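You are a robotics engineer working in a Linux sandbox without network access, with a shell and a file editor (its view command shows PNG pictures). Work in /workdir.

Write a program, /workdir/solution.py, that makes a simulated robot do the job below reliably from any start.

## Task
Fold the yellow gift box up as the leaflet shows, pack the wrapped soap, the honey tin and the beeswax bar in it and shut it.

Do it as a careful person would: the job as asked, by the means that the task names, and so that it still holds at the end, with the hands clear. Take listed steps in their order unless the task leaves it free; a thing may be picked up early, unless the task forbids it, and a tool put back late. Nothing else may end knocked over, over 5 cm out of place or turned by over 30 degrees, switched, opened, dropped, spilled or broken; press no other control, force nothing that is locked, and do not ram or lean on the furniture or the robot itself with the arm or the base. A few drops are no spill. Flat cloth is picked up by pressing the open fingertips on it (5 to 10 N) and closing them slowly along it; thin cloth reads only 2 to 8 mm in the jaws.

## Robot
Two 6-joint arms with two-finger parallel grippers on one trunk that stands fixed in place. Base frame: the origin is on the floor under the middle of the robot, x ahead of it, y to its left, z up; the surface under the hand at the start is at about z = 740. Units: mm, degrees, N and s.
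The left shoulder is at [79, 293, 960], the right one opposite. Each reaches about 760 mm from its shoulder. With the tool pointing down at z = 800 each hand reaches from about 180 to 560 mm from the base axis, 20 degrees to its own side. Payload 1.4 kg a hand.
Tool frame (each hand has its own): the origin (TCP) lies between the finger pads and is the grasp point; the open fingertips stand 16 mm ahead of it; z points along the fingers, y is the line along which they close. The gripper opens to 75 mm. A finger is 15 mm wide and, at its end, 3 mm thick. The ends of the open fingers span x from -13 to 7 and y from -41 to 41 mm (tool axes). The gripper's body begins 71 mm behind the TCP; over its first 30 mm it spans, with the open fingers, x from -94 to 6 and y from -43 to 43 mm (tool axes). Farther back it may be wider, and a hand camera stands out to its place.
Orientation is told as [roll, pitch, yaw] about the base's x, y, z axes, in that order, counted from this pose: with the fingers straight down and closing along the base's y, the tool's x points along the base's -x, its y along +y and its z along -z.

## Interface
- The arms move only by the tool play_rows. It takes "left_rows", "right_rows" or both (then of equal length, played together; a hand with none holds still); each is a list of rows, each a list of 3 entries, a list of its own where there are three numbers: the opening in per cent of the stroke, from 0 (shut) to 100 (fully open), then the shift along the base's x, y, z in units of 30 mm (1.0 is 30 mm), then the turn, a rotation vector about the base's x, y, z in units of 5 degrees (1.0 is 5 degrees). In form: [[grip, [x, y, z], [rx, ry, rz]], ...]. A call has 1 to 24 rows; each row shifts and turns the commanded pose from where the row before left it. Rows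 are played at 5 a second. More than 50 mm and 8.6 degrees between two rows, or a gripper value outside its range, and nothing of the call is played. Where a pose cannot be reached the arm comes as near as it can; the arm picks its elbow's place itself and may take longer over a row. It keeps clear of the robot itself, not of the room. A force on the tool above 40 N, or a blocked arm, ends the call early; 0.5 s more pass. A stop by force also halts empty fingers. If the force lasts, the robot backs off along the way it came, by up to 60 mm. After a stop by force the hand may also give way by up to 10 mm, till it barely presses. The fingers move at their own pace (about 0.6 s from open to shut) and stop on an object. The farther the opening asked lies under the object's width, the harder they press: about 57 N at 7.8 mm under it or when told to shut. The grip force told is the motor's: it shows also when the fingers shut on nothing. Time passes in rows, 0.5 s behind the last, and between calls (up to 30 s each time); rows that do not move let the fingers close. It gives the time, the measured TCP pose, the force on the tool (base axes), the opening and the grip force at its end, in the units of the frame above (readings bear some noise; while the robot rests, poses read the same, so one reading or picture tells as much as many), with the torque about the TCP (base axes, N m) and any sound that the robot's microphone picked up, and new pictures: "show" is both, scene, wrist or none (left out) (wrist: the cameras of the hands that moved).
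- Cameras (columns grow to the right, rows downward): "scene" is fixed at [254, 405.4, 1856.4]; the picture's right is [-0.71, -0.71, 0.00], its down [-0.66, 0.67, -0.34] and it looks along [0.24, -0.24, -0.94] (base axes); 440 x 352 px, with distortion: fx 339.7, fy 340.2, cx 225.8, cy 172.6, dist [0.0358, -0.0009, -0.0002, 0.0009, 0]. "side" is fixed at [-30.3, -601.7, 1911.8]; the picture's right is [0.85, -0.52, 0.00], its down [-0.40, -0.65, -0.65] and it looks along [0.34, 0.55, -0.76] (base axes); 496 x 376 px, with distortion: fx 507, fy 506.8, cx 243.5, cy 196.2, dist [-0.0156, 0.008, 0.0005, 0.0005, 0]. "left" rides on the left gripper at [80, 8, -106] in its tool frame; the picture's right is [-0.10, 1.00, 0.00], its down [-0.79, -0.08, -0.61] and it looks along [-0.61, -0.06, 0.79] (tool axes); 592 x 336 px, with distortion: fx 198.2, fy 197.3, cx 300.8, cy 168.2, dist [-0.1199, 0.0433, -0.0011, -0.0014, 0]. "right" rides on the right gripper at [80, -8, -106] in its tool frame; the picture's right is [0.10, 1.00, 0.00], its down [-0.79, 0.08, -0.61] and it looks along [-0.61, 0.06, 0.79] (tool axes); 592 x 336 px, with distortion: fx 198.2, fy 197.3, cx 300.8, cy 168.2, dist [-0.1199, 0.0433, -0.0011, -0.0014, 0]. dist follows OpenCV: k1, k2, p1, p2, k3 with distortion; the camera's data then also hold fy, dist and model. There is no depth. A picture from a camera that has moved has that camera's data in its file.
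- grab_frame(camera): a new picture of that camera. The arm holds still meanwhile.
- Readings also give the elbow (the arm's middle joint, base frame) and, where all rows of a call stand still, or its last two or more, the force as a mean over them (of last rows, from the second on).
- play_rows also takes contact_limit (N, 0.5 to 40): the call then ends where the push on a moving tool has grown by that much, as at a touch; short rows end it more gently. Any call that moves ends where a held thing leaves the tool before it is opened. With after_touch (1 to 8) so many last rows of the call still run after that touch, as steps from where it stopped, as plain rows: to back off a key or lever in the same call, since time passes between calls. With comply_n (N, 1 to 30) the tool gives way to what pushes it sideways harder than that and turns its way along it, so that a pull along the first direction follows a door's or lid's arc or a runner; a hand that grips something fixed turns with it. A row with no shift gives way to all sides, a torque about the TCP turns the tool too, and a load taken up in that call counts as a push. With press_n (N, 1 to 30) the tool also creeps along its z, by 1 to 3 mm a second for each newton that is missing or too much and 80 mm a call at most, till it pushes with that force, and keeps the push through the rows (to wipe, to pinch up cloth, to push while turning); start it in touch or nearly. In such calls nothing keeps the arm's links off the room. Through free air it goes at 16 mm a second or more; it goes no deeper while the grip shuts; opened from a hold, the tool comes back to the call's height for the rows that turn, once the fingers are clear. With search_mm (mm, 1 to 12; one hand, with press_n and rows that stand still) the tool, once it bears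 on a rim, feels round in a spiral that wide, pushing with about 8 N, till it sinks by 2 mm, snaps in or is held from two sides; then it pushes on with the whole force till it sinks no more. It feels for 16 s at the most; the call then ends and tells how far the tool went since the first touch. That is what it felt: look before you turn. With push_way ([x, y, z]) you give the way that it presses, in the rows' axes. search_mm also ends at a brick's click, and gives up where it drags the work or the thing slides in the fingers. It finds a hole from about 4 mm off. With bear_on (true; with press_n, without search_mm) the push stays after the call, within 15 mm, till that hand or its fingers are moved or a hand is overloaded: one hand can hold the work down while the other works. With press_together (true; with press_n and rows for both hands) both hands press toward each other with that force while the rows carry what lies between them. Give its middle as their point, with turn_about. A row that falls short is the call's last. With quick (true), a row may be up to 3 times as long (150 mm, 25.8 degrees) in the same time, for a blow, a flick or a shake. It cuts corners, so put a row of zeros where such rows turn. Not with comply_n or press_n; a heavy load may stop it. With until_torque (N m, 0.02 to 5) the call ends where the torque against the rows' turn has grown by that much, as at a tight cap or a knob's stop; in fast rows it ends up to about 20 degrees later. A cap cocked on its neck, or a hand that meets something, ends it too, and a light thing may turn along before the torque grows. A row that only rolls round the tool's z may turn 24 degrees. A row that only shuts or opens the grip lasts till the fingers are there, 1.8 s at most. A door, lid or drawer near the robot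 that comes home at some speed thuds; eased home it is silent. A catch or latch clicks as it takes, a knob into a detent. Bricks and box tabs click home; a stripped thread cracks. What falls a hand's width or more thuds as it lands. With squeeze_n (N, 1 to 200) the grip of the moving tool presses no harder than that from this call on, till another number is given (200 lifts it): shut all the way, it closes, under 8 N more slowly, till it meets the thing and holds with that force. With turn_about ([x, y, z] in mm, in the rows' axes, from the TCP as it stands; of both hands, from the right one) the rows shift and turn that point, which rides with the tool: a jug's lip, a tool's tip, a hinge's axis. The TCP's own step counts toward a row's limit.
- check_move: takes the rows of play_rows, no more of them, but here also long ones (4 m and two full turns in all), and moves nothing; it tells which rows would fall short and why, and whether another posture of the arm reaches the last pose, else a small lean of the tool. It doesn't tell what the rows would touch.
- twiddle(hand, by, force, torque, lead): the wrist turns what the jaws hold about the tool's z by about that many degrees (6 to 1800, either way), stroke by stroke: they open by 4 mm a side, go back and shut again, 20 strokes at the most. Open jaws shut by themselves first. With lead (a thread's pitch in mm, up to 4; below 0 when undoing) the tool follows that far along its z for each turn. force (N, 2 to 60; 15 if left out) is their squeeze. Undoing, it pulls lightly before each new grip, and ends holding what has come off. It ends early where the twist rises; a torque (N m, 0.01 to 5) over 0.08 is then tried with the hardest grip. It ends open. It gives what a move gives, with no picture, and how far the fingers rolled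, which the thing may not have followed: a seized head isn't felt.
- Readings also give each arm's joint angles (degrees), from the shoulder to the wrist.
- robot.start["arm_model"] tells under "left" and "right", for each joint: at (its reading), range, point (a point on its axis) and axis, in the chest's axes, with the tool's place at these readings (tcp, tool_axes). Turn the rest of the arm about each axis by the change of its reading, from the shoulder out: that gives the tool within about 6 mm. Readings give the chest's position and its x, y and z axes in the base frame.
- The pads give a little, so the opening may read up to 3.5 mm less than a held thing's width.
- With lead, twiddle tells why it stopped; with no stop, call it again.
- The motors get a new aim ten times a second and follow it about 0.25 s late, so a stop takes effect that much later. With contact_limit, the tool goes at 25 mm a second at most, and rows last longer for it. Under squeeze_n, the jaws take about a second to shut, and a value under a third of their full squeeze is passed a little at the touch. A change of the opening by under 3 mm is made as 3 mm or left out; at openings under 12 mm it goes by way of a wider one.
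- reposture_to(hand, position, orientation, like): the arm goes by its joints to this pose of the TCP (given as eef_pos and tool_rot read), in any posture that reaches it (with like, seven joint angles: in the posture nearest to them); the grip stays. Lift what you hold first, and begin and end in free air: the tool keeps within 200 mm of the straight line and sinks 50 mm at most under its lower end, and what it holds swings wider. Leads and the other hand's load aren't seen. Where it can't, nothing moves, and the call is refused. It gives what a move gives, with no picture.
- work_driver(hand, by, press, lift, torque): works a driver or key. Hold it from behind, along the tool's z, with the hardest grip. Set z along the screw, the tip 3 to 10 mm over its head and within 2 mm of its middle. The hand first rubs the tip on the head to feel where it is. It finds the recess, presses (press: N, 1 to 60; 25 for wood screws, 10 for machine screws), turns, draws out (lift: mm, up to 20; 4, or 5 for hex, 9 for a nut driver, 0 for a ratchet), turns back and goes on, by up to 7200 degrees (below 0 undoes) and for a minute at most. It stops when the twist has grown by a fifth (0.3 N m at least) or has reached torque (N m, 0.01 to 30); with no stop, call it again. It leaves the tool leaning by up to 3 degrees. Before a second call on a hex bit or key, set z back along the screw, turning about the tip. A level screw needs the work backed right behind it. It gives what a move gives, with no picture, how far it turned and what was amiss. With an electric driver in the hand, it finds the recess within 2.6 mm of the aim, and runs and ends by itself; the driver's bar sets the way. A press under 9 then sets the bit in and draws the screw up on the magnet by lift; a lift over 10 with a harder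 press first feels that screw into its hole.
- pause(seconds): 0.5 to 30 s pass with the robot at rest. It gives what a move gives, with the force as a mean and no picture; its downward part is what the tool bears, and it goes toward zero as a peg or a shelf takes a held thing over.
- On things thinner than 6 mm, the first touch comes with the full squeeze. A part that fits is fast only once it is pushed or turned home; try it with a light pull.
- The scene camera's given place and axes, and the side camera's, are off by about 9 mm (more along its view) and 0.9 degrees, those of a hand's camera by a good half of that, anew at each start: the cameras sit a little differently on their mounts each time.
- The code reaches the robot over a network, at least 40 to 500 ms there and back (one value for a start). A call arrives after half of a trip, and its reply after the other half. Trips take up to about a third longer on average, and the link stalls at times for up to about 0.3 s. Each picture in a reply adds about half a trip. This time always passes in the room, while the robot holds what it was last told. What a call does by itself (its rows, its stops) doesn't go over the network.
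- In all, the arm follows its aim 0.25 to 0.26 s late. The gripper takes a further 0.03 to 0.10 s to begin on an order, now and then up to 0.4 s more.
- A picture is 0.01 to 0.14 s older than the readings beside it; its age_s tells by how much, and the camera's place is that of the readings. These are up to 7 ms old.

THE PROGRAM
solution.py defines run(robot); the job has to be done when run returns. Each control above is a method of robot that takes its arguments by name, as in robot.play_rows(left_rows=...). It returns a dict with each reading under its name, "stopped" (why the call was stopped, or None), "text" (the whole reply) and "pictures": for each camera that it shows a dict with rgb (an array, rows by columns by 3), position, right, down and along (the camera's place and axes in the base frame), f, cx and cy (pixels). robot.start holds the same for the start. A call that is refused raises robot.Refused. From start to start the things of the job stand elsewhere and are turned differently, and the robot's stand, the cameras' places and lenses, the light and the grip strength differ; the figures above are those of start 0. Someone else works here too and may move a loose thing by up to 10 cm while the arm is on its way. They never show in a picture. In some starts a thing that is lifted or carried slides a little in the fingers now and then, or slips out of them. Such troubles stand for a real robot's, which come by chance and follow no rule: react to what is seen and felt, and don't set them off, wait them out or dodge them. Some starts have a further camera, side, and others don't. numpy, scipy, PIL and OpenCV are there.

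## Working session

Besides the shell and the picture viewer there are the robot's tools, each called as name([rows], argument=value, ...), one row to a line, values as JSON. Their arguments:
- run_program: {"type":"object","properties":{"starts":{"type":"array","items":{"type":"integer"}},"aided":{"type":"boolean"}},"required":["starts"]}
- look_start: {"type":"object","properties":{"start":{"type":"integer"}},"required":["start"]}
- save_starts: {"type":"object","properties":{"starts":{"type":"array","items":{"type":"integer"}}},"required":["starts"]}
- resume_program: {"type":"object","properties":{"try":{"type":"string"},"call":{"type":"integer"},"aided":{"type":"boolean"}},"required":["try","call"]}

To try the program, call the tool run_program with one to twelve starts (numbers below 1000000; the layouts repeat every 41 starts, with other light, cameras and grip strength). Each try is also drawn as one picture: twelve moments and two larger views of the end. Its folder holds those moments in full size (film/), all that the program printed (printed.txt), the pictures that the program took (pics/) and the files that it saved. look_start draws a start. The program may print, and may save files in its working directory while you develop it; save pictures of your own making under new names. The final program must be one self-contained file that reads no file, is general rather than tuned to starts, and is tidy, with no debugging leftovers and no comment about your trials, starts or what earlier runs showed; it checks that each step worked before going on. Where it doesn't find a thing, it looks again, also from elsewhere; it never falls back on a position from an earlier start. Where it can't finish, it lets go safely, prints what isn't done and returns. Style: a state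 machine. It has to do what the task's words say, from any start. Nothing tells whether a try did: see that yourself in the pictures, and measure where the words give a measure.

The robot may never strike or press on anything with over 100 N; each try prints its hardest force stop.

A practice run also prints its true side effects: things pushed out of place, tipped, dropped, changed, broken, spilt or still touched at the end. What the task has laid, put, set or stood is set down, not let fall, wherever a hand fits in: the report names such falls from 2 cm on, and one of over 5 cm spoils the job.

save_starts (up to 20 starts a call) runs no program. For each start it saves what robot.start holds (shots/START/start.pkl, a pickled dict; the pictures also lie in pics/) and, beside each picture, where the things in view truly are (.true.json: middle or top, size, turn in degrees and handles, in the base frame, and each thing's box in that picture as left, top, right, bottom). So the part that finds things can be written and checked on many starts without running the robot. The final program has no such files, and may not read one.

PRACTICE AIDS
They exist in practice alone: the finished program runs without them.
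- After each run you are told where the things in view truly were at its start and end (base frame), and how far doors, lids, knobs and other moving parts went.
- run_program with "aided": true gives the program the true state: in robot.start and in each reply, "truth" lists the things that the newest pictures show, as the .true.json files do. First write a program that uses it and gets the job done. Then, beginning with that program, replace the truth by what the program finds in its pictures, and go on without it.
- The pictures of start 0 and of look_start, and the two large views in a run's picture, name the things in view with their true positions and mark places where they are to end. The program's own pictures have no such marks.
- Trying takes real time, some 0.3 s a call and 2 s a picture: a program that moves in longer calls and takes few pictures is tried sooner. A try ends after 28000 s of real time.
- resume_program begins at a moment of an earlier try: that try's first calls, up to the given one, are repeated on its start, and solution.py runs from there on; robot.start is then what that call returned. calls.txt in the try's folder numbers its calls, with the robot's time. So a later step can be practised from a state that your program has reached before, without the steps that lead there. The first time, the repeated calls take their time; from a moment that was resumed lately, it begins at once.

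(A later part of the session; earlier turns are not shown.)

```bash
cd /workdir && cat src/c_motion.py
```

```text
# ------------------------------------------------------------------------------------- motion

FULL_SQUEEZE = 200
MOST_GIVE = 118     # an arm that is aimed much farther beyond a contact counts as blocked
FLIP = vec(1, -1, 1)


@dataclass(frozen=True, eq=False)
class Move:
    """A goal for a hand: its `tip` at `point`, with these axes, pushing with `force`."""
    point: np.ndarray
    axes: np.ndarray
    gap: float
    force: np.ndarray
    tip: np.ndarray
    squeeze: float = FULL_SQUEEZE
    stride: float = 22      # mm a row
    stage: int = 0          # the part of its path that the move belongs to
    trim: float = None      # the hand is corrected if it ends farther off than this
    relax: bool = False     # corrections made under load are dropped
    dwell: float = 0
    expect: tuple = None    # the range in which the opening has to end
    within: float = None    # how near the tip has to come

    def then(self, point=None, axes=None, **changes):
        once = dict(trim=None, relax=False, dwell=0, expect=None, within=None)
        return replace(self, point=self.point if point is None else np.asarray(point, float),
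                       axes=self.axes if axes is None else axes, **{**once, **changes})

    def moved(self, axes, shift):
        return replace(self, point=axes @ self.point + shift, axes=axes @ self.axes, force=axes @ self.force)

    def turned(self, vector, centre):
        turn = rot(vector)
        return self.then(turn @ (self.point - centre) + centre, turn @ self.axes)

    def mirrored(self):
        return replace(self, point=self.point * FLIP, axes=self.axes * np.outer(FLIP, FLIP),
                       force=self.force * FLIP, tip=self.tip * FLIP)


class Path(list):
    """Moves in a row; each takes from the one before what it does not change."""

    @classmethod
    def start(cls, point, axes, gap, tip=TIP):
        return cls([Move(np.asarray(point, float), axes, gap, 0 * Z, tip)])

    def to(self, point=None, axes=None, **changes):
        self.append(self[-1].then(point, axes, **changes))
        return self

    def back(self, distance):
        return self.to(self[-1].point - distance * self[-1].axes[:, 2])

    def stage(self, number):
        return Path(move for move in self if move.stage == number)

    def on(self, side):
        """A path that was written for the left hand, for the hand of this side."""
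        return self if side == LEFT else Path(move.mirrored() for move in self)


def joints_at(belief, side, move, places):
    """The joint angles of a move at one or many places of its frame, with the force's share."""
    axes, origin = table_frame(places)
    point, tool = axes @ move.point + origin, axes @ move.axes
    q = belief.joints_for(side, point - tool @ move.tip, tool)
    if move.force.any():
        arm = Posture(side, q)
        give = np.degrees(arm.torques(point, axes @ move.force) / STIFFNESS)
        q = q + give * np.minimum(1, MOST_GIVE / norm(Posture(side, q + give).tcp - arm.tcp))[..., None]
    return q


ON_TABLE = vec(0, 0, 0)


class Arm:
    """What an arm has been told. Its goal is kept in the frame ON_TABLE."""

    def __init__(self, side, readings):
        self.side, self.name = side, HAND[side]
        self.gap, self.squeeze = min(readings[self.name + "_finger_gap"], STROKE), FULL_SQUEEZE
        self.goal = None
        self.restart(read_joints(readings, side))

    def restart(self, q):
        self.aim, self.sent, self.lead, self.trim = q, q, np.zeros(6), np.zeros(6)

    def command(self, aim):
        """The joint angles to send for an aim: friction is led by as much as it holds back."""
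        self.lead = np.clip(self.lead + (aim - self.aim) / 0.2, -1, 1)
        self.aim = aim
        return np.clip(aim + FRICTION * self.lead, LOWEST + 0.1, HIGHEST - 0.1)

    def shifts(self, postures):
        """Shift and turn of the tool from each posture to the next, from the last one sent."""
        tool = Posture(self.side, np.vstack([self.sent, postures]))
        turns = [rotvec(b @ a.T) for a, b in zip(tool.axes, tool.axes[1:])]
        return np.diff(tool.tcp, axis=0), np.array(turns)


class Rig:
    """Moves the arms. Forces are made by aiming beyond the contact as far as the joints yield."""

    def __init__(self, robot, belief):
        self.robot, self.belief, self.readings = robot, belief, robot.start
        self.arms = {side: Arm(side, robot.start) for side in HAND}
        self.fixed_cameras = [name for name in ("scene", "side") if name in robot.start["pictures"]]
        self.clicks = 0

    def call(self, control, **arguments):
        try:
            reply = getattr(self.robot, control)(**arguments)
        except self.robot.Refused as refusal:
            raise Trouble(f"{control} was refused: {refusal}") from None
        self.readings = {**self.readings, **reply}
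        self.clicks += any("heard" in line and "click" in line for line in reply["text"].splitlines())
        return reply

    def view(self, name):
        return View(name, self.call("grab_frame", camera=name)["pictures"][name], self.readings)

    def gap(self, side):
        return self.readings[HAND[side] + "_finger_gap"]

    def joints(self, side):
        return read_joints(self.readings, side)

    def measured(self, side, tip=TIP):
        """Where a hand really is, as a move in the frame ON_TABLE."""
        arm = self.belief.true_posture(side, self.joints(side))
        return Move(arm.tcp + arm.axes @ tip - TABLE * Z, arm.axes, self.arms[side].gap, 0 * Z, tip,
                    self.arms[side].squeeze)

    def goal(self, side, place):
        """A hand's present goal in the frame at this place."""
        axes, origin = table_frame(place)
        return self.arms[side].goal.then(stride=22).moved(axes.T, axes.T @ (TABLE * Z - origin))

    def play(self, tracks, **options):
        """Plays each hand's (joint angles, opening) pairs, split where one row would be too long."""
        arms = [self.arms[side] for side in tracks]
        postures = [np.array([arm.command(q) for q, _ in tracks[arm.side]]) for arm in arms]
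        lengths = [np.maximum(norm(shifts) / 47, norm(turns) / 8.2)
                   for shifts, turns in (arm.shifts(qs) for arm, qs in zip(arms, postures))]
        parts = np.floor(np.max(lengths, 0)).astype(int) + 1
        rows, sent = {}, {}
        for arm, qs in zip(arms, postures):
            before = np.vstack([arm.sent, qs[:-1]])
            sent[arm] = np.vstack([np.linspace(a, b, n + 1)[1:] for a, b, n in zip(before, qs, parts)])
            gaps = np.repeat([gap for _, gap in tracks[arm.side]], parts)
            rows[arm] = [[float(np.clip(100 * gap / STROKE, 0, 100)), (shift / 30).round(5).tolist(),
                          (turn / 5).round(5).tolist()] for gap, shift, turn in zip(gaps, *arm.shifts(sent[arm]))]
        for first in range(0, parts.sum(), 24):
            reply = self.call("play_rows", **{arm.name + "_rows": rows[arm][first:first + 24] for arm in arms},
                              **options)
            for arm in arms:
                arm.sent, arm.gap = sent[arm][:first + 24][-1], rows[arm][:first + 24][-1][0] * STROKE / 100
            if reply["stopped"] or "out of reach" in reply["text"]:
                for arm in arms:
                    arm.restart(self.joints(arm.side))
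                    arm.goal = self.measured(arm.side)
                raise Trouble(f"a move was cut short: {reply['stopped'] or 'out of reach'}")

    def between(self, arm, move, count):
        """The joint angles on a straight way from an arm's goal to the next."""
        old, track = arm.goal, []
        for share in np.arange(1, count + 1) / count:
            mixed = {key: getattr(old, key) * (1 - share) + getattr(move, key) * share
                     for key in ("point", "force", "tip")}
            q = joints_at(self.belief, arm.side, replace(move, axes=blend(old.axes, move.axes, share), **mixed),
                          ON_TABLE)
            if leeway(arm.side, q) < -3:
                raise Trouble(f"the {arm.name} hand cannot reach that far")
            track.append((q + arm.trim * (1 - share * move.relax), move.gap))
        arm.goal, arm.trim = move, arm.trim * (not move.relax)
        return track

    def correct(self, arm):
        """Aims again for what the arm has fallen short of its goal."""
        for _ in range(1 if arm.goal.trim > 2 else 2):
            if norm(self.measured(arm.side, arm.goal.tip).point - arm.goal.point) < arm.goal.trim:
                return
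            wanted = joints_at(self.belief, arm.side, arm.goal.then(force=0 * Z), ON_TABLE)
            arm.trim = arm.trim + np.clip(0.8 * (wanted - self.joints(arm.side)), -5, 5)
            self.play({arm.side: self.between(arm, replace(arm.goal, relax=False), 1)})

    def follow(self, paths, place):
        """Takes one hand, or both in step, along paths that are given in the frame at this place."""
        axes, origin = table_frame(place)
        arms = [self.arms[side] for side in paths]
        tracks, options = {side: [] for side in paths}, {}

        def flush():
            if tracks[arms[0].side]:
                self.play(tracks, **options)
            for track in (*tracks.values(), options):
                track.clear()

        def rest(count):
            for track in tracks.values():
                track += track[-1:] * count

        for moves in zip(*paths.values()):
            moves = [move.moved(axes, origin - TABLE * Z) for move in moves]
            first, move = arms[0], moves[0]
            if len(arms) == 1 and move.squeeze != first.squeeze:
                flush()
                options["squeeze_n"] = first.squeeze = move.squeeze
            if move.gap != first.goal.gap:
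                rest(1)
            count = max(rows_between(arm.goal, goal) for arm, goal in zip(arms, moves))
            for arm, goal in zip(arms, moves):
                tracks[arm.side] += self.between(arm, goal, count)
            if move.trim:
                flush()
                self.correct(first)
            if move.dwell > 1 or (move.dwell and move.trim):
                flush()
                self.call("pause", seconds=max(move.dwell, 0.5))
            else:
                rest(round(5 * move.dwell))
            if move.expect or move.within:
                flush()
                self.verify(first)
        flush()

    def verify(self, arm):
        goal, gap = arm.goal, self.gap(arm.side)
        if goal.expect and not goal.expect[0] <= gap <= goal.expect[1]:
            raise Trouble(f"the {arm.name} fingers are {gap:.1f} mm apart, not {goal.expect[0]} to {goal.expect[1]}")
        miss = norm(self.measured(arm.side, goal.tip).point - goal.point)
        if goal.within and miss > goal.within:
            raise Trouble(f"the {arm.name} hand has stopped {miss:.0f} mm short")

    def swing(self, side, route, gap):
        """Moves an arm by its joints through the postures of a route in free air."""
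        arm, track = self.arms[side], []
        for a, b in zip([arm.aim, *route], route):
            shifts, turns = arm.shifts(np.linspace(a, b, 9))
            count = math.ceil(8 * max(norm(shifts[1:]).max() / 42, norm(turns[1:]).max() / 7.5, 0.01))
            track += list(np.linspace(a, b, count + 1)[1:])
        track.insert(-1, 0.7 * track[-1] + 0.3 * [arm.aim, *track][-2])
        arm.trim = np.zeros(6)
        self.play({side: [(q, arm.gap if k < 0.4 * (len(track) - 1) else gap) for k, q in enumerate(track)]})
        tool = self.belief.true_posture(side, route[-1])
        arm.goal = Move(tool.tcp + tool.axes @ TIP - TABLE * Z, tool.axes, gap, 0 * Z, TIP, arm.squeeze)

    def resync(self, side):
        """In free air: makes the robot's commanded pose the one that the arm is at."""
        name, q = HAND[side], self.joints(side)
        self.call("reposture_to", hand=name, position=list(self.readings[name + "_eef_pos"]),
                  orientation=list(self.readings[name + "_tool_rot"]))
        self.arms[side].restart(q)
        self.arms[side].goal = self.measured(side)


def rows_between(old, new):
    shift = max(norm(new.point - old.point), norm(new.point - new.axes @ new.tip - old.point + old.axes @ old.tip))
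    turn = norm(rotvec(new.axes @ old.axes.T))
    return max(1, math.ceil(max(shift, 3.5 * turn) / new.stride - 0.05), math.ceil(norm(new.force - old.force) / 4))


# ----------------------------------------------------------------------------------- planning

@dataclass
class Task:
    """A path for one hand, and the move at which the other hand stays meanwhile."""
    side: int
    path: list
    partner: Move = None


def grid(step, *spans):
    """Places within these spans of x, y and yaw, so many millimetres and half as many degrees apart."""
    ranges = [np.arange(low, high + 1, step / share) for (low, high), share in zip(spans, (1, 1, 2))]
    return np.array(list(itertools.product(*ranges)))


PLACES, FINE_PLACES = (grid(step, (260, 560), (-40, 400), (-60, 60)) for step in (20, 10))
NUDGES = grid(10, (-40, 120), (-100, 100), (-30, 30))
FOOTING = np.array([(x, y, 0) for x in (-55, 55) for y in (-150, 150)], float)
FLAT_FOOTING = np.vstack([FOOTING, [(-135, -50, 0), (-135, 50, 0)]])


def apart(first, second):
    """The least distance between two sets of spheres."""
    (a, ra), (b, rb) = first, second
    squares = dot(a, a)[..., None] + dot(b, b)[..., None, :] - 2 * a @ np.swapaxes(b, -1, -2)
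    return (np.sqrt(np.maximum(squares, 0)) - ra[:, None] - rb).min((-2, -1))


class Planner:
    """Finds places for the box at which the arms can work, and free ways for the arms."""

    def __init__(self, belief):
        self.belief, self.solids, self.table_edge = belief, {}, 0.0
        self.random = np.random.default_rng(0)

    def set_solid(self, name, corners):
        self.solids[name] = np.unique(ConvexHull(corners).equations.round(4), axis=0)

    def clearance(self, points, radii=0.0, skip=()):
        """The least distance of spheres from the things that stand on the table."""
        least = np.full(points.shape[:-2], 200.0)
        for name, planes in self.solids.items():
            if name not in skip:
                least = np.minimum(least, ((points @ planes[:, :3].T + planes[:, 3]).max(-1) - radii).min(-1))
        return least

    def spheres(self, side, move, places):
        axes, origin = table_frame(places)
        tool = axes @ move.axes
        return Posture(side, inverse(side, axes @ move.point + origin - tool @ move.tip, tool)).spheres(move.gap)

    def leeway(self, side, move, places):
        moves = (move, move.then(force=0 * Z))[:1 + (norm(move.force) > 4)]
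        return np.min([leeway(side, joints_at(self.belief, side, move, places)) for move in moves], 0)

    def box_clearance(self, folds, places):
        return self.clearance(placed(places, np.vstack(panel_points(folds, "rim"))[::2]))

    def comfort(self, places, tasks, shapes, footing, keep=80, cost=0.0):
        """For each place, how much room the tasks have there less the cost; -inf without room."""
        score = np.where(placed(places, footing)[..., 0].min(-1) >= self.table_edge, 12.0, -np.inf)
        poses = [(task.side, move) for task in tasks for move in task.path]
        poses += [(-task.side, task.partner) for task in tasks if task.partner]
        alive = np.flatnonzero(score > 0)
        for side, move in poses[::5] + poses:
            score[alive] = np.minimum(score[alive], self.leeway(side, move, places[alive]))
            alive = alive[score[alive] > 1]
        room = np.min([self.box_clearance(folds, places[alive]) for folds in shapes] + [36 + 0 * alive], 0)
        best = np.argsort(-np.where(room > 6, (score - cost)[alive] + room / 4, -np.inf))[:keep]
        alive, room = alive[best], room[best]
        for task in tasks:
            partner = task.partner and self.spheres(-task.side, task.partner, places[alive])
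            if partner:
                room = np.minimum(room, self.clearance(*partner))
            for move in task.path:
                spheres = self.spheres(task.side, move, places[alive])
                room = np.minimum(room, self.clearance(*spheres))
                if partner:
                    room = np.minimum(room, apart(spheres, partner) - 6)
        result = np.full(len(places), -np.inf)
        result[alive] = np.where(room > 6, score[alive] + room / 4, -np.inf)
        return result - cost

    def comfort_here(self, tasks, shapes=(), footing=FOOTING):
        return self.comfort(self.belief.place[None], tasks, shapes, footing)[0]

    def carry_room(self, side, grip, legs):
        """Whether a hand can slide the box from place to place without touching anything."""
        way = np.vstack([np.linspace(a, b, 8) for a, b in zip(legs, legs[1:])])
        room = np.minimum(self.box_clearance(self.belief.folds, way), self.clearance(*self.spheres(side, grip, way)))
        return self.leeway(side, grip, way).min() > -1 and room.min() > min(room[0] - 3, 6)

    def station(self, side, grip, tasks, shapes, places, flat):
        """(score, places on the way): the best place for the tasks that this grip can slide the box to."""
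        here = self.belief.place
        places, footing = np.vstack([here, places]), FLAT_FOOTING if flat else FOOTING
        cost = norm((places - here) * (1, 1, 3 + 3 * flat)) / 60 + 3 * (np.arange(len(places)) > 0)
        scores = self.comfort(places, [Task(side, [grip]), *tasks], shapes, footing, cost=cost)
        for index in np.argsort(-scores)[:min(12, np.isfinite(scores).sum())]:
            goal = places[index]
            if index == 0:
                return scores[0], []
            shifts = [(0, 0, 0)] + [(x, y, 0) for x in (-60, 0, 60) for y in (-60, 0, 60)]
            for shift, turned in itertools.product(shifts, (0.5, 0, 1)):
                via = here + (goal - here) * (0.5, 0.5, turned) + shift
                on_table = placed(via, FOOTING)[:, 0].min() >= self.table_edge - 20
                if on_table and self.carry_room(side, grip, [here, via, goal]):
                    return scores[index], [via, goal]
        return -np.inf, None

    def route(self, side, start, goal, gap, other, load=0.0):
        """Postures that lead an arm from start to goal, clear of the box and of everything else."""
        card = cKDTree(placed(self.belief.place, np.vstack(panel_points(self.belief.folds, "cloud"))))

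        def shortfall(routes):
            legs = np.linspace(routes[:, :-1], routes[:, 1:], 9, axis=2).reshape(len(routes), -1, 6)
            arm = self.belief.true_posture(side, legs)
            centres, radii = arm.spheres(gap)
            hand = centres[..., 8:, :]
            room = np.min([(card.query(hand, distance_upper_bound=80)[0] - radii[8:]).min(-1),
                           (centres[..., 2] - radii).min(-1) - TABLE, self.clearance(centres, radii),
                           apart((centres, radii), other) - 20, 4 * leeway(side, legs) + 20], 0)
            if load:
                room = np.min([room, card.query(arm.tcp)[0] - load, self.clearance(arm.tcp[..., None, :], load),
                               arm.tcp[..., 2] - load - TABLE], 0)
            # Near its ends a route cannot have more room than the ends themselves.
            ends = [room[:, [k]] - 4 + 0.25 * norm(arm.tcp - arm.tcp[:, [k]]) for k in (0, -1)]
            return (np.minimum(np.minimum(*ends), 24) - room).max(1)

        def length(routes):
            return np.abs(np.diff(routes, axis=1)).max(2).sum(1)

        if shortfall(np.array([[start, goal]]))[0] <= 0:
            return [goal]
        heights = (40, 100, 180)
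        routes = [[start, lifted(start + a * (goal - start), up), lifted(goal + b * (start - goal), down), goal]
                  for up, down in itertools.product(heights, heights) for a, b in ((0, 0), (0.3, 0.3))]
        routes = np.array(routes)
        for attempt in range(6):
            missing = shortfall(routes)
            order = np.argsort(length(routes) + 40 * np.maximum(missing, 0))
            if missing[order[0]] <= 2 * attempt:
                return list(routes[order[0], 1:])
            parents = routes[np.resize(order[:5], 50)]
            parents[5:, 1:3] += self.random.normal(0, (10, 10, 14, 16, 16, 25), (45, 2, 6))
            routes = np.clip(parents, LOWEST, HIGHEST)
        raise Trouble(f"there is no free way for the {HAND[side]} arm")
```

```bash
cd /workdir && cat src/d_ops.py
```

```text
# ---------------------------------------------------------------------------------- the folds
# Each path is written for the left hand and the left side of the box, in the box's frame. It
# begins in free air, and ends there unless it is a hold. Card springs back, so each fold is
# bent well beyond its angle and kept there for some seconds.

ON_CARD, ON_TWO_CARDS = (0.8, 5), (4, 14)
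UPRIGHT = 89


def mirrored_folds(folds, side):
    """The folds as the left hand would meet them if it did the job of this side."""
    if side == LEFT:
        return folds
    swap = {"left": "right", "right": "left"}
    return {" ".join(swap.get(word, word) for word in name.split()): angle for name, angle in folds.items()}


def sided(operation, side, folds, *arguments):
    return operation(mirrored_folds(folds, side), *arguments).on(side)


def pinch_pose(folds, panel, x, y, heading, camera):
    """Point and tool axes for a pinch on a panel, the fingers pointing along the flat blank's heading."""
    axes, shift = panel_frame(folds, panel)
    fingers, closing = vec(cos(heading), sin(heading), 0), camera * Z
    return axes @ vec(x, y, 0) + shift, axes @ np.c_[np.cross(closing, fingers), closing, fingers]


def pinch(point, axes, gap, distance, squeeze, expect):
    path = Path.start(point - distance * axes[:, 2], axes, gap)
    return path.to(point, trim=3).to(gap=0, squeeze=squeeze, expect=expect)


def press(folds, x, y, axes, force, gap=0):
    point = vec(x, y, CARD)
    path = Path.start(point - 70 * axes[:, 2], axes, gap)
    return path.to(point + 8 * Z).to(point, dwell=0.2).to(force=-force * Z)


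FRONT_PRESSES = [(33, y, leaning(heading, lean), 16)
                 for y, heading, lean in ((25, -85, 45), (70, -85, 45), (75, -65, 54))]
BACK_PRESS = (0, 140, slanted(20, -16, 58), 18)


def grip_flat(folds, yaw):
    return press(folds, 0, 0, leaning(0, 0, yaw), 15, gap=STROKE)


def grip_front(folds, y, heading, camera):
    return pinch(*pinch_pose({"front": UPRIGHT}, "front", -93.5, y, heading, camera), 36, 85, 40, ON_CARD)


def grip_wall(folds, lean):
    axes, point = leaning(0, lean), vec(-5, 85, 58 if lean > 45 else 48)
    path = Path.start(point - 70 * axes[:, 2] + 10 * Z, axes, 34)
    return path.to(point + 8 * Z).to(point, trim=3).to(gap=0, squeeze=40, expect=ON_TWO_CARDS)


def release(goal, distance=85):
    """The way out of a hold."""
    path = Path([goal.then(force=0 * Z, relax=True)])
    if goal.squeeze < FULL_SQUEEZE:
        path.to(gap=32, squeeze=FULL_SQUEEZE)
    return path.back(distance)


def crease_front(folds, peak, anchor, y, force=20):
    """One fingertip stands on the crease, the other takes the free edge and rolls it up."""
    axes, middle = rot(-2.2 * Y) @ leaning(0, 0, -90 * anchor), vec(-94, y, CARD / 2)
    tip = vec(0, 35.5 * anchor, 16)
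    foot = middle + axes @ (tip - TIP)
    path = Path.start(middle + 70 * Z, axes, STROKE).to(middle + 8 * Z, trim=1.2)
    path.to(middle, dwell=0.2).to(force=-force * Z, dwell=0.2)
    path.to(foot, tip=tip, dwell=0.2).to(gap=57, squeeze=8, dwell=1.2)
    path.to(axes=rot(6 * Y) @ axes, stride=7).to(axes=rot(peak * Y) @ axes, stride=14, dwell=3,
                                               expect=(60, STROKE))
    path.to(gap=STROKE, squeeze=FULL_SQUEEZE, stride=22, dwell=0.4).to(force=0 * Z)
    return path.to(foot + vec(0, 0, 25), rot((peak - 6) * Y) @ axes).to(foot + vec(0, 0, 85), rot(10 * Y) @ axes)


def raise_front(folds, slant, yaw):
    """The shut fingers lift the front wall's edge and push the wall right over."""
    def behind(angle):
        return vec(-WALL_X - 62 * cos(angle) - 5 * sin(angle), 35, 2 + 62 * sin(angle) - 3 * cos(angle))

    def push(angle, force):
        axes = slanted(np.clip((110 - angle) / 2.4, 0, slant), -15, yaw)
        return dict(point=behind(angle), axes=axes, force=force * vec(sin(angle), 0, cos(angle)))

    angle = folds["front"]
    height, edge = max(5, RIM * sin(angle) - 9), -WALL_X - RIM * cos(angle)
    path = Path.start((edge - 20, 35, height + 70), push(0, 0)["axes"], 0).to((edge - 16, 35, height), trim=1.2)
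    if angle < 35:
        path.to((edge + 7, 35, height), force=0.8 * X, stride=12, dwell=0.4)
        path.to((edge + 11, 35, height + 10), force=X + Z).to((-105, 35, max(30, height + 16)))
    for step, force in ((50, 1.3), (65, 1.6), (80, 1.8), (95, 2), (110, 2.2), (125, 2.5), (135, 3), (142, 4)):
        if step > angle:
            path.to(**push(step, force), stride=14)
    path.to(**push(147, 6), dwell=2).to(trim=1.5, dwell=3.5)
    for step in (135, 115, 100, 80):
        path.to(behind(step), force=0 * Z, stride=20, relax=True)
    return path.to((-100, 35, 110))


def tilted(move, angle):
    """A move on the blank when that is tipped so that its left side rises."""
    return move.turned(angle * X, vec(0, -WALL_Y, 0))


def fork(flat, bent, angle):
    """Slips the open jaws over a flap of the tipped blank and shuts them."""
    goal = tilted(Path.start(flat[0], bent[1], 50)[0], angle)
    way = rot(angle * X) @ flat[1][:, 2]
    path = Path.start(goal.point - 70 * way - 40 * goal.axes[:, 2] + 25 * Z, goal.axes, 50)
    path.to(goal.point - 70 * way, stage=1).to(goal.point, dwell=0.2)
    return path.to(rot(angle * X) @ (bent[0] + WALL_Y * Y) - WALL_Y * Y, gap=0, squeeze=50, dwell=1, expect=ON_CARD)


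BACK_TILTS, FLAP_TILTS = (14, 9, 4, 0), (12, 10, 5, 0)


def raise_back(folds):
    """Takes the lid by its wing and swings it over with the back wall."""
    def wing(back, bend):
        shape = {"back": back, "left wing": bend, "lid": -max(0, back - 100)}
        return pinch_pose(shape, "left wing", 172, 92, -105, -1)

    start = min(folds["back"], 14)
    path = fork(wing(start, 0), wing(start, 12), BACK_TILTS[0])
    for back, bend, tilt in zip((4, 9, 14), (15, 18, 20), BACK_TILTS[1:]):
        path.append(tilted(path[-1].then(*wing(max(back, start), bend), stage=2), tilt))
    for back, bend, force in ((30, 12, 0.7), (50, 4, 1.2), (70, 0, 1.6), (90, 0, 2), (105, 0, 2.3),
                              (120, 0, 2.8), (135, 0, 3.3)):
        path.to(*wing(back, bend), force=force * vec(-sin(back), 0, cos(back)), stage=3, dwell=6 * (back == 135))
    for back in (120, 105, 90, 74):
        path.to(*wing(back, 0), force=0 * Z)
    return path.to(gap=34, squeeze=FULL_SQUEEZE).back(80)


def fold_ear(folds, wall):
    """The shut fingers push an ear round."""
    name, sign = f"left {wall} ear", 1 if wall == "back" else -1
    lean, first, last = (56, 8, 40) if wall == "back" else (45, 5, 15)

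    def axes(angle):
        return rot(np.interp(angle, (30, 105), (first, last)) * Z) @ rot(-lean * X) @ DOWN

    def behind(angle, distance=7):
        return on_panel({**folds, name: angle}, name, sign * 77.5, 121, -distance)

    start = min(folds[name], 45)
    path = Path.start(behind(start, 25) - 60 * axes(0)[:, 2], axes(0), 0).to(behind(start, 25), trim=2.5)
    for angle in range(15 * math.floor(start / 15 + 0.5), 136, 15):
        path.to(behind(angle), axes(angle), force=panel_normal({**folds, name: angle}, name) * (0.4 + max(angle, 0) / 100))
    path.to(trim=1.5, dwell=3).to(behind(110), force=0 * Z, relax=True).to(behind(85))
    return path.to(behind(80) - 70 * axes(135)[:, 2])


def crease_flap(folds):
    """Bends a side flap up, so that it stays high enough for a finger to get under it."""
    def flap(outer, top):
        return pinch_pose({"left outer": outer, "left top": top, "left inner": top}, "left inner", 5, 200, -65, -1)

    start = float(np.clip(folds["left outer"], 0, 14))
    path = fork(flap(start, 0), flap(max(start, 4), 5), FLAP_TILTS[0])
    for outer, top, tilt in zip((15, 30, 45), (6, 5, 3), FLAP_TILTS[1:]):
        path.append(tilted(path[-1].then(*flap(outer, top), stage=2), tilt))
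    path.to(*flap(60, 0), stage=3).to(*flap(72, 0), trim=2.5, dwell=3.5)
    path.to(*flap(55, 0), relax=True).to(*flap(40, 0))
    return path.to(gap=34, squeeze=FULL_SQUEEZE).back(70)


def hold_back_ear(folds):
    """Holds the box by a back ear; the second stage stands the back wall upright by it."""
    def ear(back, angle):
        return pinch_pose({"back": back, "left back ear": angle}, "left back ear", 97.5, 113, 220, -1)

    path = pinch(*ear(folds["back"], np.clip(folds["left back ear"], 60, 90)), 41, 80, 60, ON_CARD)
    path.to(*ear(max(68, min(folds["back"], 75)), UPRIGHT), force=-6 * Z)
    for back, force in ((75, 7), (82, 8), (UPRIGHT, 10)):
        path.to(*ear(back, UPRIGHT), force=-force * Z, stage=1, stride=12)
    return path.to(force=-14 * Z)


def roll_wall(folds):
    """One finger rolls the flap up and over; then both squeeze the wall and push its tab home."""
    x, gap = 5, 62
    finger = vec(0, -gap / 2 - 2, 16)

    def axes(lean):
        return rot(-lean * X) @ leaning(0, 32)

    def push(outer, top, lean):
        shape = {"left outer": outer, "left top": top, "left inner": top}
        return dict(point=on_panel(shape, "left inner", x, 216, -4), axes=axes(lean),
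                    force=panel_normal(shape, "left inner"))

    path = Path.start((x - 30, 290, 100), axes(45), 7.5).to((x, 255, 25), dwell=0.2).to((x, 195, 25))
    path.to(push(42, 0, 45)["point"]).to(push(48, 2, 42)["point"], axes(42), gap=gap, tip=finger, dwell=0.4)
    path.to(**push(60, 4, 35)).to(**push(80, 8, 15))
    for outer, top, lean in ((87, 18, 5), (88, 28, 0), (88, 37, 0), (88, 46, 0)):
        path.to(**push(outer, top, lean), stage=1, dwell=0.4 * (top == 46))
    path.to((x, 92 - gap / 2, 55), tip=TIP, force=-Z, dwell=0.6).to((x, 92 - gap / 2, 35), dwell=0.4)
    path.to((x, 72, 28), gap=40, force=0 * Z, dwell=0.4).to((x, 79, 24), gap=26, dwell=0.4)
    path.to((x, 85, 28), gap=0, dwell=1).to(squeeze=10, dwell=0.4).to(squeeze=3, dwell=0.4)
    path.to(force=-15 * Z, dwell=0.4)
    path.to(force=0 * Z, stage=2).to(gap=22, squeeze=FULL_SQUEEZE).to((0, 85, 45))
    return path.to(gap=0, squeeze=40, expect=ON_TWO_CARDS).to(force=-6 * Z)


def crease_tuck(folds):
    """Pinches the tuck flap from the side and bends it far over while the lid leans back."""
    def tuck(lid, angle):
        return pinch_pose({**folds, "lid": lid, "tuck": angle}, "tuck", 248, 52, -105, -1)

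    path = pinch(*tuck(folds["lid"], folds["tuck"]), 52, 75, 40, ON_CARD)
    for lid, angle in ((-15, 50), (-25, 90), (-38, 120), (-52, 146)):
        if angle > folds["tuck"]:
            path.to(*tuck(lid, angle), trim=3, dwell=4.5 * (angle == 146))
    path.to(*tuck(-30, 115), relax=True).to(*tuck(-10, 92)).to(*tuck(5, 86), dwell=2).to(*tuck(-8, 86))
    return path.to(gap=30, squeeze=FULL_SQUEEZE).back(70)


def fold_wing(folds):
    """One finger pushes a wing round; then the jaws clamp it against the lid."""
    def at(y, inward):
        return on_panel(folds, "lid", 165, y, inward)

    axes, gap, radius = pinch_pose(folds, "lid", 165, 0, -110, -1)[1], 56, 46
    path = Path.start(at(180, -25) + 15 * Z, axes, gap, vec(0, -gap / 2 - 2, 16)).to(at(77 + radius, -22), trim=2.5)
    for angle, lead in ((10, 3), (30, 7), (52, 8), (75, 7), (100, 4), (122, 2)):
        path.to(at(77 + radius * cos(angle), lead + radius * sin(angle)), trim=3)
    path.to(at(42, 13), tip=TIP, gap=32, relax=True, dwell=0.4).to(at(38, 7), gap=14, stride=8, dwell=4)
    return path.to(at(42, 16), gap=50, stride=22, dwell=0.4).to(at(110, 16)).to(at(180, 0))


def shut_lid(folds):
    """The jaws span the ridge of lid and tuck, steer the tuck into the box and press the lid home."""
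    back, tip = 91, vec(7, 0, 16)

    def astride(lid, tuck):
        shape = {"back": back, "lid": lid, "tuck": tuck}
        rear, fore = on_panel(shape, "lid", 189, 30, -1.5), on_panel(shape, "tuck", 259, 30, -1.5)
        across = (rear - fore) / norm(rear - fore)
        fingers = cos(65) * vec(across[2], 0, -across[0]) - sin(65) * Y
        return (rear + fore) / 2, np.c_[np.cross(across, fingers), across, fingers], norm(rear - fore)

    lid = folds["back"] + folds["lid"] - back
    point, axes, _ = astride(lid, folds["tuck"])
    path = Path.start(point - 80 * axes[:, 2], axes, STROKE, tip).to(point, trim=2.5)
    for lead, tuck in ((3, 100), (6, 112), (10, 122)):
        point, axes, gap = astride(lid + lead, tuck)
        path.to(point, axes, gap=gap, force=-2 * Z, dwell=0.4)
    for angle in (15, 35, 50, 60, 70):
        if angle > lid + 10:
            force = (1 + angle / 50) * panel_normal({"back": UPRIGHT, "lid": angle}, "lid") - 1.5 * Z
            path.to(*astride(angle, 122)[:2], force=force, trim=3, stage=1)
    anchor = path[-1].point + path[-1].axes[:, 1] * gap / 2
    path.to(anchor, tip=tip + gap / 2 * Y)
    path.to(axes=astride(45, 122)[1], tip=tip + 20 * Y, gap=40, force=-4 * Z, dwell=0.4)
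    path.to(axes=astride(28, 122)[1], tip=tip + 35 * Y, gap=70, dwell=0.4)
    for angle in (80, 90):
        path.to(on_panel({"back": back, "lid": angle}, "lid", 192, 25, -1.5), force=(45 - angle) / 6 * Z, trim=3)
    path.to(force=-15 * Z, dwell=3).to(force=0 * Z, relax=True)
    return path.to(path[-1].point + 80 * Z)


def press_lid(folds):
    """Presses a lid home that is nearly shut."""
    def on_lid(angle):
        return on_panel({"back": 90, "lid": angle}, "lid", 200, 0, -1.5)

    path = Path.start(on_lid(folds["lid"]) + 60 * Z, leaning(0, 20), 0).to(on_lid(folds["lid"]), dwell=0.2)
    path.to(on_lid(90), force=-6 * Z, stride=10).to(force=-16 * Z, dwell=3).to(force=0 * Z)
    return path.to(on_lid(90) + 80 * Z)


# A grasp is the fingers' lean along a good's length, and their offset from its middle.
PACKING_GRASP = (30, 0)
FETCHING_GRASPS = [(lean, 0) for lean in (15, 0, -15, 30, -30, 40, 46, 52)] + [(46, -20), (52, -20)]


def good_pose(underside, grasp):
    """Point and axes of the fingertips on a good whose length lies along x."""
    lean, offset = grasp
    return underside + vec(14 * sin(lean) / cos(lean) + offset, 0, 3.5 + 7 * abs(sin(lean))), leaning(0, lean)


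def pick_good(good, support, grasp):
    """In the good's frame: from above it, down to the grip and up again."""
    point, axes = good_pose(support * Z, grasp)
    holding = (good.width - 7, good.width + 4)
    path = Path.start(point + 60 * Z, axes, min(good.width + 32, STROKE)).to(point + 24 * Z, trim=1.5)
    path.to(point, within=9).to(gap=0, squeeze=28, expect=holding)
    return path.to(point + 70 * Z, expect=holding)


def set_good(good, underside, grasp, height):
    """From this height down to where the good rests, and up again without it."""
    point, axes = good_pose(underside, grasp)
    above = vec(point[0] - 8, point[1], height)
    path = Path([Path.start(above, axes, 0)[0].then(squeeze=28)])
    path.to(point + 22 * Z, trim=1.5, expect=(good.width - 7, good.width + 4), within=8)
    path.to(point, force=-Z, stride=12, dwell=0.2, within=12)
    path.to(gap=good.width + 9, squeeze=FULL_SQUEEZE, stage=1).to(point + 10 * Z, force=0 * Z)
    return path.to(above, stride=22)


def pull_good(good, support, lean, spin, distance):
    """In a frame that faces away from the arm: the shut fingers draw a good nearer by its top."""
    axes, top = leaning(0, lean) @ rot(spin * Z), vec(-8, 0, support + good.height + 3)
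    path = Path.start(top + vec(-20, 0, 50), axes, 0).to(top + 10 * Z, trim=2).to(top, force=-4 * Z, dwell=0.4)
    path.to(top - distance * X, force=-4 * Z - 2 * X, stride=10, dwell=0.4).to(force=0 * Z)
    return path.to(top + vec(-distance, 0, 50), stride=22)
```

```bash
cd /workdir && sed -n 1,430p src/e_job.py
```

```text
# -------------------------------------------------------------------------- the state machine

class State(enum.Enum):
    SURVEY = "finding the blank"
    CALIBRATE = "measuring the arms against the blank"
    CREASE_FRONT = "creasing the front wall"
    RAISE_FRONT = "raising the front wall"
    RAISE_BACK = "raising the back wall"
    FOLD_EARS = "folding the ears in"
    CREASE_FLAP = "bending a side flap up"
    ROLL_WALL = "rolling a side wall in"
    PACK = "packing"
    CREASE_TUCK = "folding the tuck flap"
    FOLD_WING = "folding a wing"
    SHUT_LID = "shutting the lid"
    PRESS_LID = "pressing the lid home"
    FINISH = "taking the hands away"
    DONE = "done"


GRIPS = {"flat": (grip_flat, [(0,), (-45,), (45,)]),
         "front": (grip_front, [(45, 0, -1), (50, -30, 1)]),
         "wall": (grip_wall, [(52,)])}
PARKED = {LEFT: vec(45, -10, 100, 80, 0, 0), RIGHT: vec(-25, -10, 100, 80, 0, 0)}
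LATCHED = {"outer": 90, "top": 81, "inner": 99, "front ear": 89.5, "back ear": 89.5}
PACKING_ORDER, PACK_HEIGHT = (WAX, SOAP, TIN), 115
LOOKOUTS = [(480, -280), (620, -130), (440, -20), (340, -200), (600, -420)]
CREASE_PEAKS = (52, 43, 34)
MOST_TRIES = 5
AMPLE = 12


def rest_after(peak):
    """The angle to which a crease springs back."""
    return 0.68 * peak - 12


def slants_for(angle):
    """The slants at which the fingers get under a front wall that stands so far up."""
    return (25, 16, 7)[:1 + (angle > 13) + (angle > 19)]


def bends_back(fold):
    """Whether anything but the table keeps a fold from going below zero."""
    return fold.endswith(("ear", "wing", "lid", "tuck"))


class Job:
    def __init__(self, robot):
        self.belief = Belief()
        self.rig, self.planner = Rig(robot, self.belief), Planner(self.belief)
        self.first_views = [View(name, picture, robot.start) for name, picture in robot.start["pictures"].items()]
        self.views = []
        self.holds = {LEFT: None, RIGHT: None}      # the kind of hold that each hand has on the box
        self.engaged = set()                        # the hands that are not in free air
        self.load = None                            # the carrying hand, and how to put its good back
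        self.spots = {}                             # where each good was last seen
        self.board = None
        self.surveyed = self.creased = self.finished = False
        self.calibrated, self.latched, self.packed = set(), set(), set()
        self.tries = collections.Counter()

    # ------------------------------------------------------------------------- transitions

    def run(self):
        state, subject = self.next_state()
        while state is not State.DONE:
            self.tries[state, subject] += 1
            if self.tries[state, subject] > MOST_TRIES:
                return self.give_up(state, subject)
            try:
                getattr(self, state.name.lower())(*[subject] * (subject is not None))
            except Shifted:
                self.tries[state, subject] -= 0.5
            except Trouble as trouble:
                print(f"Trouble in {state.value}: {trouble}")
                self.recover()
            state, subject = self.next_state()
        print("The box is folded, packed and shut.")

    def next_state(self):
        """The first step that the box, as last seen, still needs."""
        folds = self.belief.folds
        if not self.surveyed:
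            return State.SURVEY, None
        for side in set(HAND) - self.calibrated:
            return State.CALIBRATE, side
        if folds["back"] < 40:
            if folds["front"] < 4 or not self.creased:
                return State.CREASE_FRONT, None
            if folds["front"] < (82 if self.tries[State.RAISE_FRONT, None] < 2 else 72):
                return State.RAISE_FRONT, None
            return State.RAISE_BACK, None
        loose = [side for side in (RIGHT, LEFT) if side not in self.latched]
        for side in loose:
            if self.open_ears(side):
                return State.FOLD_EARS, side
            if folds[SIDE[side] + "outer"] < 17:
                return State.CREASE_FLAP, side
        for side in loose:
            return State.ROLL_WALL, side
        for good in PACKING_ORDER:
            if good not in self.packed:
                return State.PACK, good
        if folds["lid"] < 55:
            if folds["tuck"] < 62:
                return State.CREASE_TUCK, None
            for side in (RIGHT, LEFT):
                if folds[SIDE[side] + "wing"] < 82:
                    return State.FOLD_WING, side
            return State.SHUT_LID, None
        if folds["lid"] < 86:
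            return State.PRESS_LID, None
        return (State.DONE if self.finished else State.FINISH), None

    def open_ears(self, side):
        return [wall for wall in ("front", "back") if self.belief.folds[f"{SIDE[side]}{wall} ear"] < 52]

    def recover(self):
        """Lets go of everything, takes the hands away and measures the whole box again."""
        for step in (self.put_back, self.back_out, self.park, self.look_again):
            try:
                step()
            except (Trouble, Shifted) as trouble:
                print(f"Trouble in recovering: {trouble}")

    def give_up(self, state, subject):
        self.recover()
        subject = f" ({HAND.get(subject) or subject.name})" if subject else ""
        unpacked = ", ".join(good.name for good in GOODS if good not in self.packed) or "none"
        print(f"Not done: {state.value}{subject} keeps failing. Side walls latched: {len(self.latched)} of 2. "
              f"Goods not packed: {unpacked}. Lid at {self.belief.folds['lid']:.0f} of 90 degrees.")

    # ---------------------------------------------------------------------------- looking

    def look(self, sides=(), check=()):
        """Measures the box, above all the folds to check. Raises Shifted if it has been moved."""
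        names = self.rig.fixed_cameras[:2 if check else 1] + [HAND[side] for side in sides]
        self.views = [self.rig.view(name) for name in names]
        belief, before = self.belief, self.belief.place
        mean, cov = belief.mean.copy(), belief.cov.copy()
        for turn, distance in ((0, 0), (24, 100), (60, 260)):
            if distance:
                belief.locate(self.views[0], turn, distance)
                belief.fit(self.views)
            for name in check:
                belief.sweep(self.views, name, np.arange(-42 if bends_back(name) else 0, 125, 6), 300)
            if belief.fit(self.views):
                break
            belief.mean, belief.cov = mean.copy(), cov.copy()
        else:
            belief.loosen("place", (10, 10, 4))
            raise Trouble("the box does not look as expected")
        if not check and norm((belief.place - before) * (1, 1, 3)) > 22:
            raise Shifted("the box has been moved")

    def expect(self, sigma=6, **angles):
        """Notes what a step should have made of the folds, and that it may have moved the box."""
        for name in self.free_folds():
            self.belief.loosen(name, 3.5 if abs(self.belief[name][0]) > 10 else 1)
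        for name, angle in angles.items():
            self.belief.reset(name, angle, sigma)
        self.belief.loosen("place", (3, 3, 1.5))

    def free_folds(self):
        fast = {SIDE[side] + name for side in self.latched for name in LATCHED}
        fast |= {"front", "back"} if self.latched else set()
        return [name for name in FOLDS if name not in fast and "top" not in name]

    def look_again(self):
        if not self.surveyed or len(self.calibrated) < 2:
            return
        self.belief.loosen("place", (10, 10, 5))
        self.look([LEFT, RIGHT], self.free_folds())

    def note_goods(self, views, goods=GOODS):
        """Notes where these views show the goods that lie outside the box."""
        card = placed(self.belief.place, np.vstack(panel_points(self.belief.folds, "cloud")))
        found = {}
        for good in goods:
            spots = [(misfit + bool(view.side), place) for view in views
                     for misfit, place in spot_good(good, view, self.belief.camera(view), TABLE + BOARD_SIZE[2])
                     if self.planner.clearance(placed(place, Z[None]), skip=("board", *GOODS)) > 25
                     and norm(card[card[:, 2] < TABLE + 30, :2] - place[:2]).min() > 15
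                     and all(norm(place[:2] - other[:2]) > 30 for other in found.values())]
            if spots:
                found[good] = min(spots, key=lambda spot: spot[0])[1]
        for good, place in found.items():
            self.note_spot(good, place)
        return found

    def note_spot(self, good, place):
        self.spots[good] = place
        self.planner.set_solid(good, block(place, good.length, good.width, BOARD_SIZE[2] + good.height))

    def note_room(self, views):
        """Notes the leaflet, the goods, their board, and how near the table surely reaches."""
        for view in views:
            corners = None if view.side else spot_leaflet(view, self.belief.camera(view))
            if corners is not None:
                self.planner.set_solid("leaflet", corners)
                break
        self.note_goods(views)
        known = [np.vstack(self.belief.rims())]
        self.board = spot_board(views[0], self.belief.camera(views[0]), list(self.spots.values()))
        if self.board is not None:
            known.append(block(self.board, *BOARD_SIZE))
            self.planner.set_solid("board", known[-1])
        self.planner.table_edge = np.vstack(known)[:, 0].min() - 20

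    # ----------------------------------------------------------------------------- moving

    def follow(self, side, path, place=None):
        self.rig.follow({side: path}, self.belief.place if place is None else place)

    def arm_spheres(self, side, q=None):
        q = self.rig.joints(side) if q is None else q
        return self.belief.true_posture(side, q).spheres(self.rig.arms[side].gap)

    def travel(self, side, q, gap=None):
        arm = self.rig.arms[side]
        gap = arm.gap if gap is None else gap
        load = 45 if self.load else 0
        width = self.rig.gap(side) if self.load else (gap + arm.gap) / 2
        self.rig.swing(side, self.planner.route(side, arm.aim, q, width, self.arm_spheres(-side), load), gap)

    def make_way(self, side, obstacles):
        """Draws a free arm back until it is well clear of these sets of spheres."""
        for share in (0, 0.35, 0.7, 1):
            q = self.rig.arms[side].aim
            q = q + share * (PARKED[side] - q)
            if self.holds[side] or min(apart(self.arm_spheres(side, q), s) for s in obstacles) > 55:
                break
        if share:
            self.travel(side, q)

    def go_to(self, side, path, place):
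        """Brings a hand to the beginning of a path and the other one out of the way."""
        self.let_go(side)
        self.make_way(-side, [self.planner.spheres(side, move, place) for move in path])
        self.travel(side, joints_at(self.belief, side, path[0], place), path[0].gap)

    def begin(self, side, operation, *arguments):
        """Goes to where an operation begins, looks from there and returns its path as then seen."""
        self.go_to(side, sided(operation, side, self.belief.folds, *arguments), self.belief.place)
        self.look([side])
        self.engaged.add(side)
        return sided(operation, side, self.belief.folds, *arguments)

    def end(self, side, *also, **angles):
        """After an operation: measures the folds that it should have made or may have changed."""
        self.engaged.discard(side)
        self.expect(**angles)
        self.look([side], [*angles, *also])

    def hold(self, side, kind, operation, *arguments):
        path = self.begin(side, operation, *arguments)
        self.follow(side, path.stage(0))
        self.holds[side] = kind
        self.belief.loosen("place", (1.5, 1.5, 0.7))
        return path

    def held(self, side):
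        return self.rig.goal(side, self.belief.place)

    def let_go(self, side):
        if self.holds[side]:
            self.holds[side] = None
            self.follow(side, release(self.held(side)))
            self.engaged.discard(side)
            self.belief.loosen("place", (2, 2, 1))

    def park(self):
        for side in sorted(HAND, key=lambda side: -self.rig.readings[HAND[side] + "_eef_pos"][2]):
            self.let_go(side)
            self.travel(side, PARKED[side])

    def back_out(self):
        """Opens and withdraws the hands from wherever a step has left them."""
        for side in HAND:
            arm, start = self.rig.arms[side], self.rig.measured(side)
            if side in self.engaged:
                pinching = arm.gap < self.rig.gap(side) - 0.8 or self.holds[side] in ("front", "wall", "ear")
                opened = start.then(gap=min(self.rig.gap(side) + 24 * pinching, STROKE), squeeze=FULL_SQUEEZE)
                ways = [-start.axes[:, 2] * length + rise * Z for length, rise in ((90, 10), (60, 40), (20, 70))]
                ends = [opened.then(start.point + way) for way in ways]
                end = max(ends, key=lambda move: min(self.planner.leeway(side, move, ON_TABLE), 3))
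                arm.goal = start
                try:
                    self.follow(side, [start, opened, end], ON_TABLE)
                except Trouble as trouble:
                    print(f"Trouble in withdrawing: {trouble}")
            self.holds[side] = None
        self.engaged.clear()
        for side in HAND:
            self.rig.resync(side)

    def put_back(self):
        load, self.load = self.load, None
        if load and self.rig.gap(load[0]) > 10:
            side, path, place = load
            if side in self.engaged:
                start = self.rig.measured(side)
                self.follow(side, [start.then(vec(*start.point[:2], PACK_HEIGHT))], ON_TABLE)
            self.travel(side, joints_at(self.belief, side, path[0], place))
            self.follow(side, path, place)

    def carry(self, side, legs):
        """Slides the box, which this hand holds, through these places."""
        grip, start = self.held(side), self.belief.place
        way = np.vstack([np.linspace(a, b, 4)[1:] for a, b in zip([start, *legs], legs)])
        card = np.vstack(panel_points(self.belief.folds, "rim"))
        self.make_way(-side, [self.planner.spheres(side, grip, place) for place in way]
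                      + [(placed(place, card), np.full(len(card), -25)) for place in way])

        def at(place, lift, force):
            axes, origin = table_frame(place)
            return grip.then(grip.point + lift * Z, stride=16).moved(axes, origin - TABLE * Z).then(force=force)

        if self.holds[side] == "flat":
            # The fingertips only both bear on the card, and turn it, while they do not pull it.
            path = Path()
            for place, before in zip(way[2::3], [start, *legs]):
                pull = vec(*(place - before)[:2], 0)
                path += [at(vec(*before[:2], place[2]), 0, grip.force).then(dwell=0.4),
                         at(place, 0, grip.force + 7 * pull / (norm(pull) + 1)).then(dwell=0.4),
                         at(place, 0, grip.force).then(dwell=0.2)]
        else:
            path = Path(at(place, 1, 0 * Z) for place in way)
            path.append(at(way[-1], 0, grip.force[2] * Z).then(trim=2.5, expect=(0.8, 14)))
        self.belief.mean[self.belief.slots["place"]] = legs[-1]
        self.belief.loosen("place", (3, 3, 1.5))
        self.follow(side, path, ON_TABLE)

    def plan_station(self, side, kind, tasks, shapes, places):
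        """(score, side, grip's arguments, places on the way) for each way this hand can bring the box."""
        operation, options = GRIPS[kind]
        if self.holds[side] == kind:
            grips = [(None, self.held(side))]
        else:
            paths = [(option, sided(operation, side, self.belief.folds, *option)) for option in options]
            grips = [(option, path[-1]) for option, path in paths
                     if self.planner.comfort_here([Task(side, path)], footing=FOOTING * 0.3) > 0]
        plans = []
        for option, grip in grips:
            exit_ = Task(side, release(grip)[-1:])
            score, legs = self.planner.station(side, grip, [exit_, *tasks(grip)], shapes, places, kind == "flat")
            if legs is not None:
                plans.append((score, side, option, legs))
        return plans

    def station(self, holders, kind, tasks, shapes=(), liked=()):
        """Has one of the holders take the box and slide it to where `tasks(side, grip)` have room."""
        shapes = [self.belief.folds] + [{**self.belief.folds, **shape} for shape in shapes]
        for relayed, (attempt, places) in itertools.product((False, True), enumerate([*liked, PLACES, FINE_PLACES])):
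            if relayed and not attempt:
                self.relay(holders, kind)
            plans = [plan for side in holders
                     for plan in self.plan_station(side, kind, functools.partial(tasks, side), shapes, places)]
            if plans:
                _, side, option, legs = max(plans, key=lambda plan: plan[0] + 2 * (plan[1] == holders[0]))
                self.bring(side, kind, option, legs)
                return side
        raise Trouble("there is no place with room for this step")

    def relay(self, holders, kind):
        """Has the other hand slide the box to where a holder can take it."""
        operation, options = GRIPS[kind]
        plans = []
        for side, option in itertools.product(holders, options):
            task = Task(side, sided(operation, side, self.belief.folds, *option))
            plans += self.plan_station(-side, kind, lambda grip: [task], [self.belief.folds], PLACES)
        if plans:
            _, side, option, legs = max(plans, key=lambda plan: plan[0])
            self.bring(side, kind, option, legs)

    def bring(self, side, kind, option, legs):
        if option is not None:
            self.let_go(-side)
            self.hold(side, kind, GRIPS[kind][0], *option)
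            if kind == "front":
                self.belief.reset("front", UPRIGHT - 1, 2)
        if legs:
            self.let_go(-side)
            self.carry(side, legs)

    def bear_down(self, side, force):
        self.follow(side, [self.held(side).then(force=-force * Z)])

    # ------------------------------------------------------------------------- the states

    def survey(self):
        aside = vec(15 * (self.tries[State.SURVEY, None] - 1), 0, 0, 0, 0, 0)
        for side, arm in self.rig.arms.items():
            self.rig.swing(side, [lifted(arm.aim, 50), PARKED[side] + side * aside], STROKE)
        fixed = [self.rig.view(name) for name in self.rig.fixed_cameras]
        for view in fixed:
            self.belief.reset("place", (420, 150, 0), (300, 300, 90))
            self.belief.locate(view, 88, 300)
            if self.belief.fit([view]):
                break
        else:
            raise Trouble("the blank is not to be seen")
        self.note_room(fixed)
        self.surveyed = True

    def calibrate(self, side):
        """Photographs the flat blank from several postures, which tells the arm's errors."""
        shots = []
        for q, gap in zip(self.viewpoints(side), itertools.cycle((STROKE, 35, 10))):
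            self.travel(side, q, gap)
            shots.append([self.rig.view("scene"), self.rig.view(HAND[side])])
        self.travel(side, PARKED[side])
        hand_views = [view for view in self.first_views if view.side == side] + [shot[1] for shot in shots]
        self.belief.fit_mount(side, hand_views)
        matches = 0
        for self.views in shots:
            if not self.belief.fit(self.views[:1]):
                self.belief.locate(self.views[0], 48, 160)
            matches += self.belief.fit(self.views)
        if matches < len(shots) - 2:
            raise Trouble(f"the {HAND[side]} camera does not see the blank well")
        self.calibrated.add(side)
        if len(self.calibrated) == 2:
            self.views = [self.rig.view(name) for name in self.rig.fixed_cameras]
            self.belief.fit(self.views)
            self.note_room(self.views + [view for view in self.first_views if view.side == RIGHT])
```

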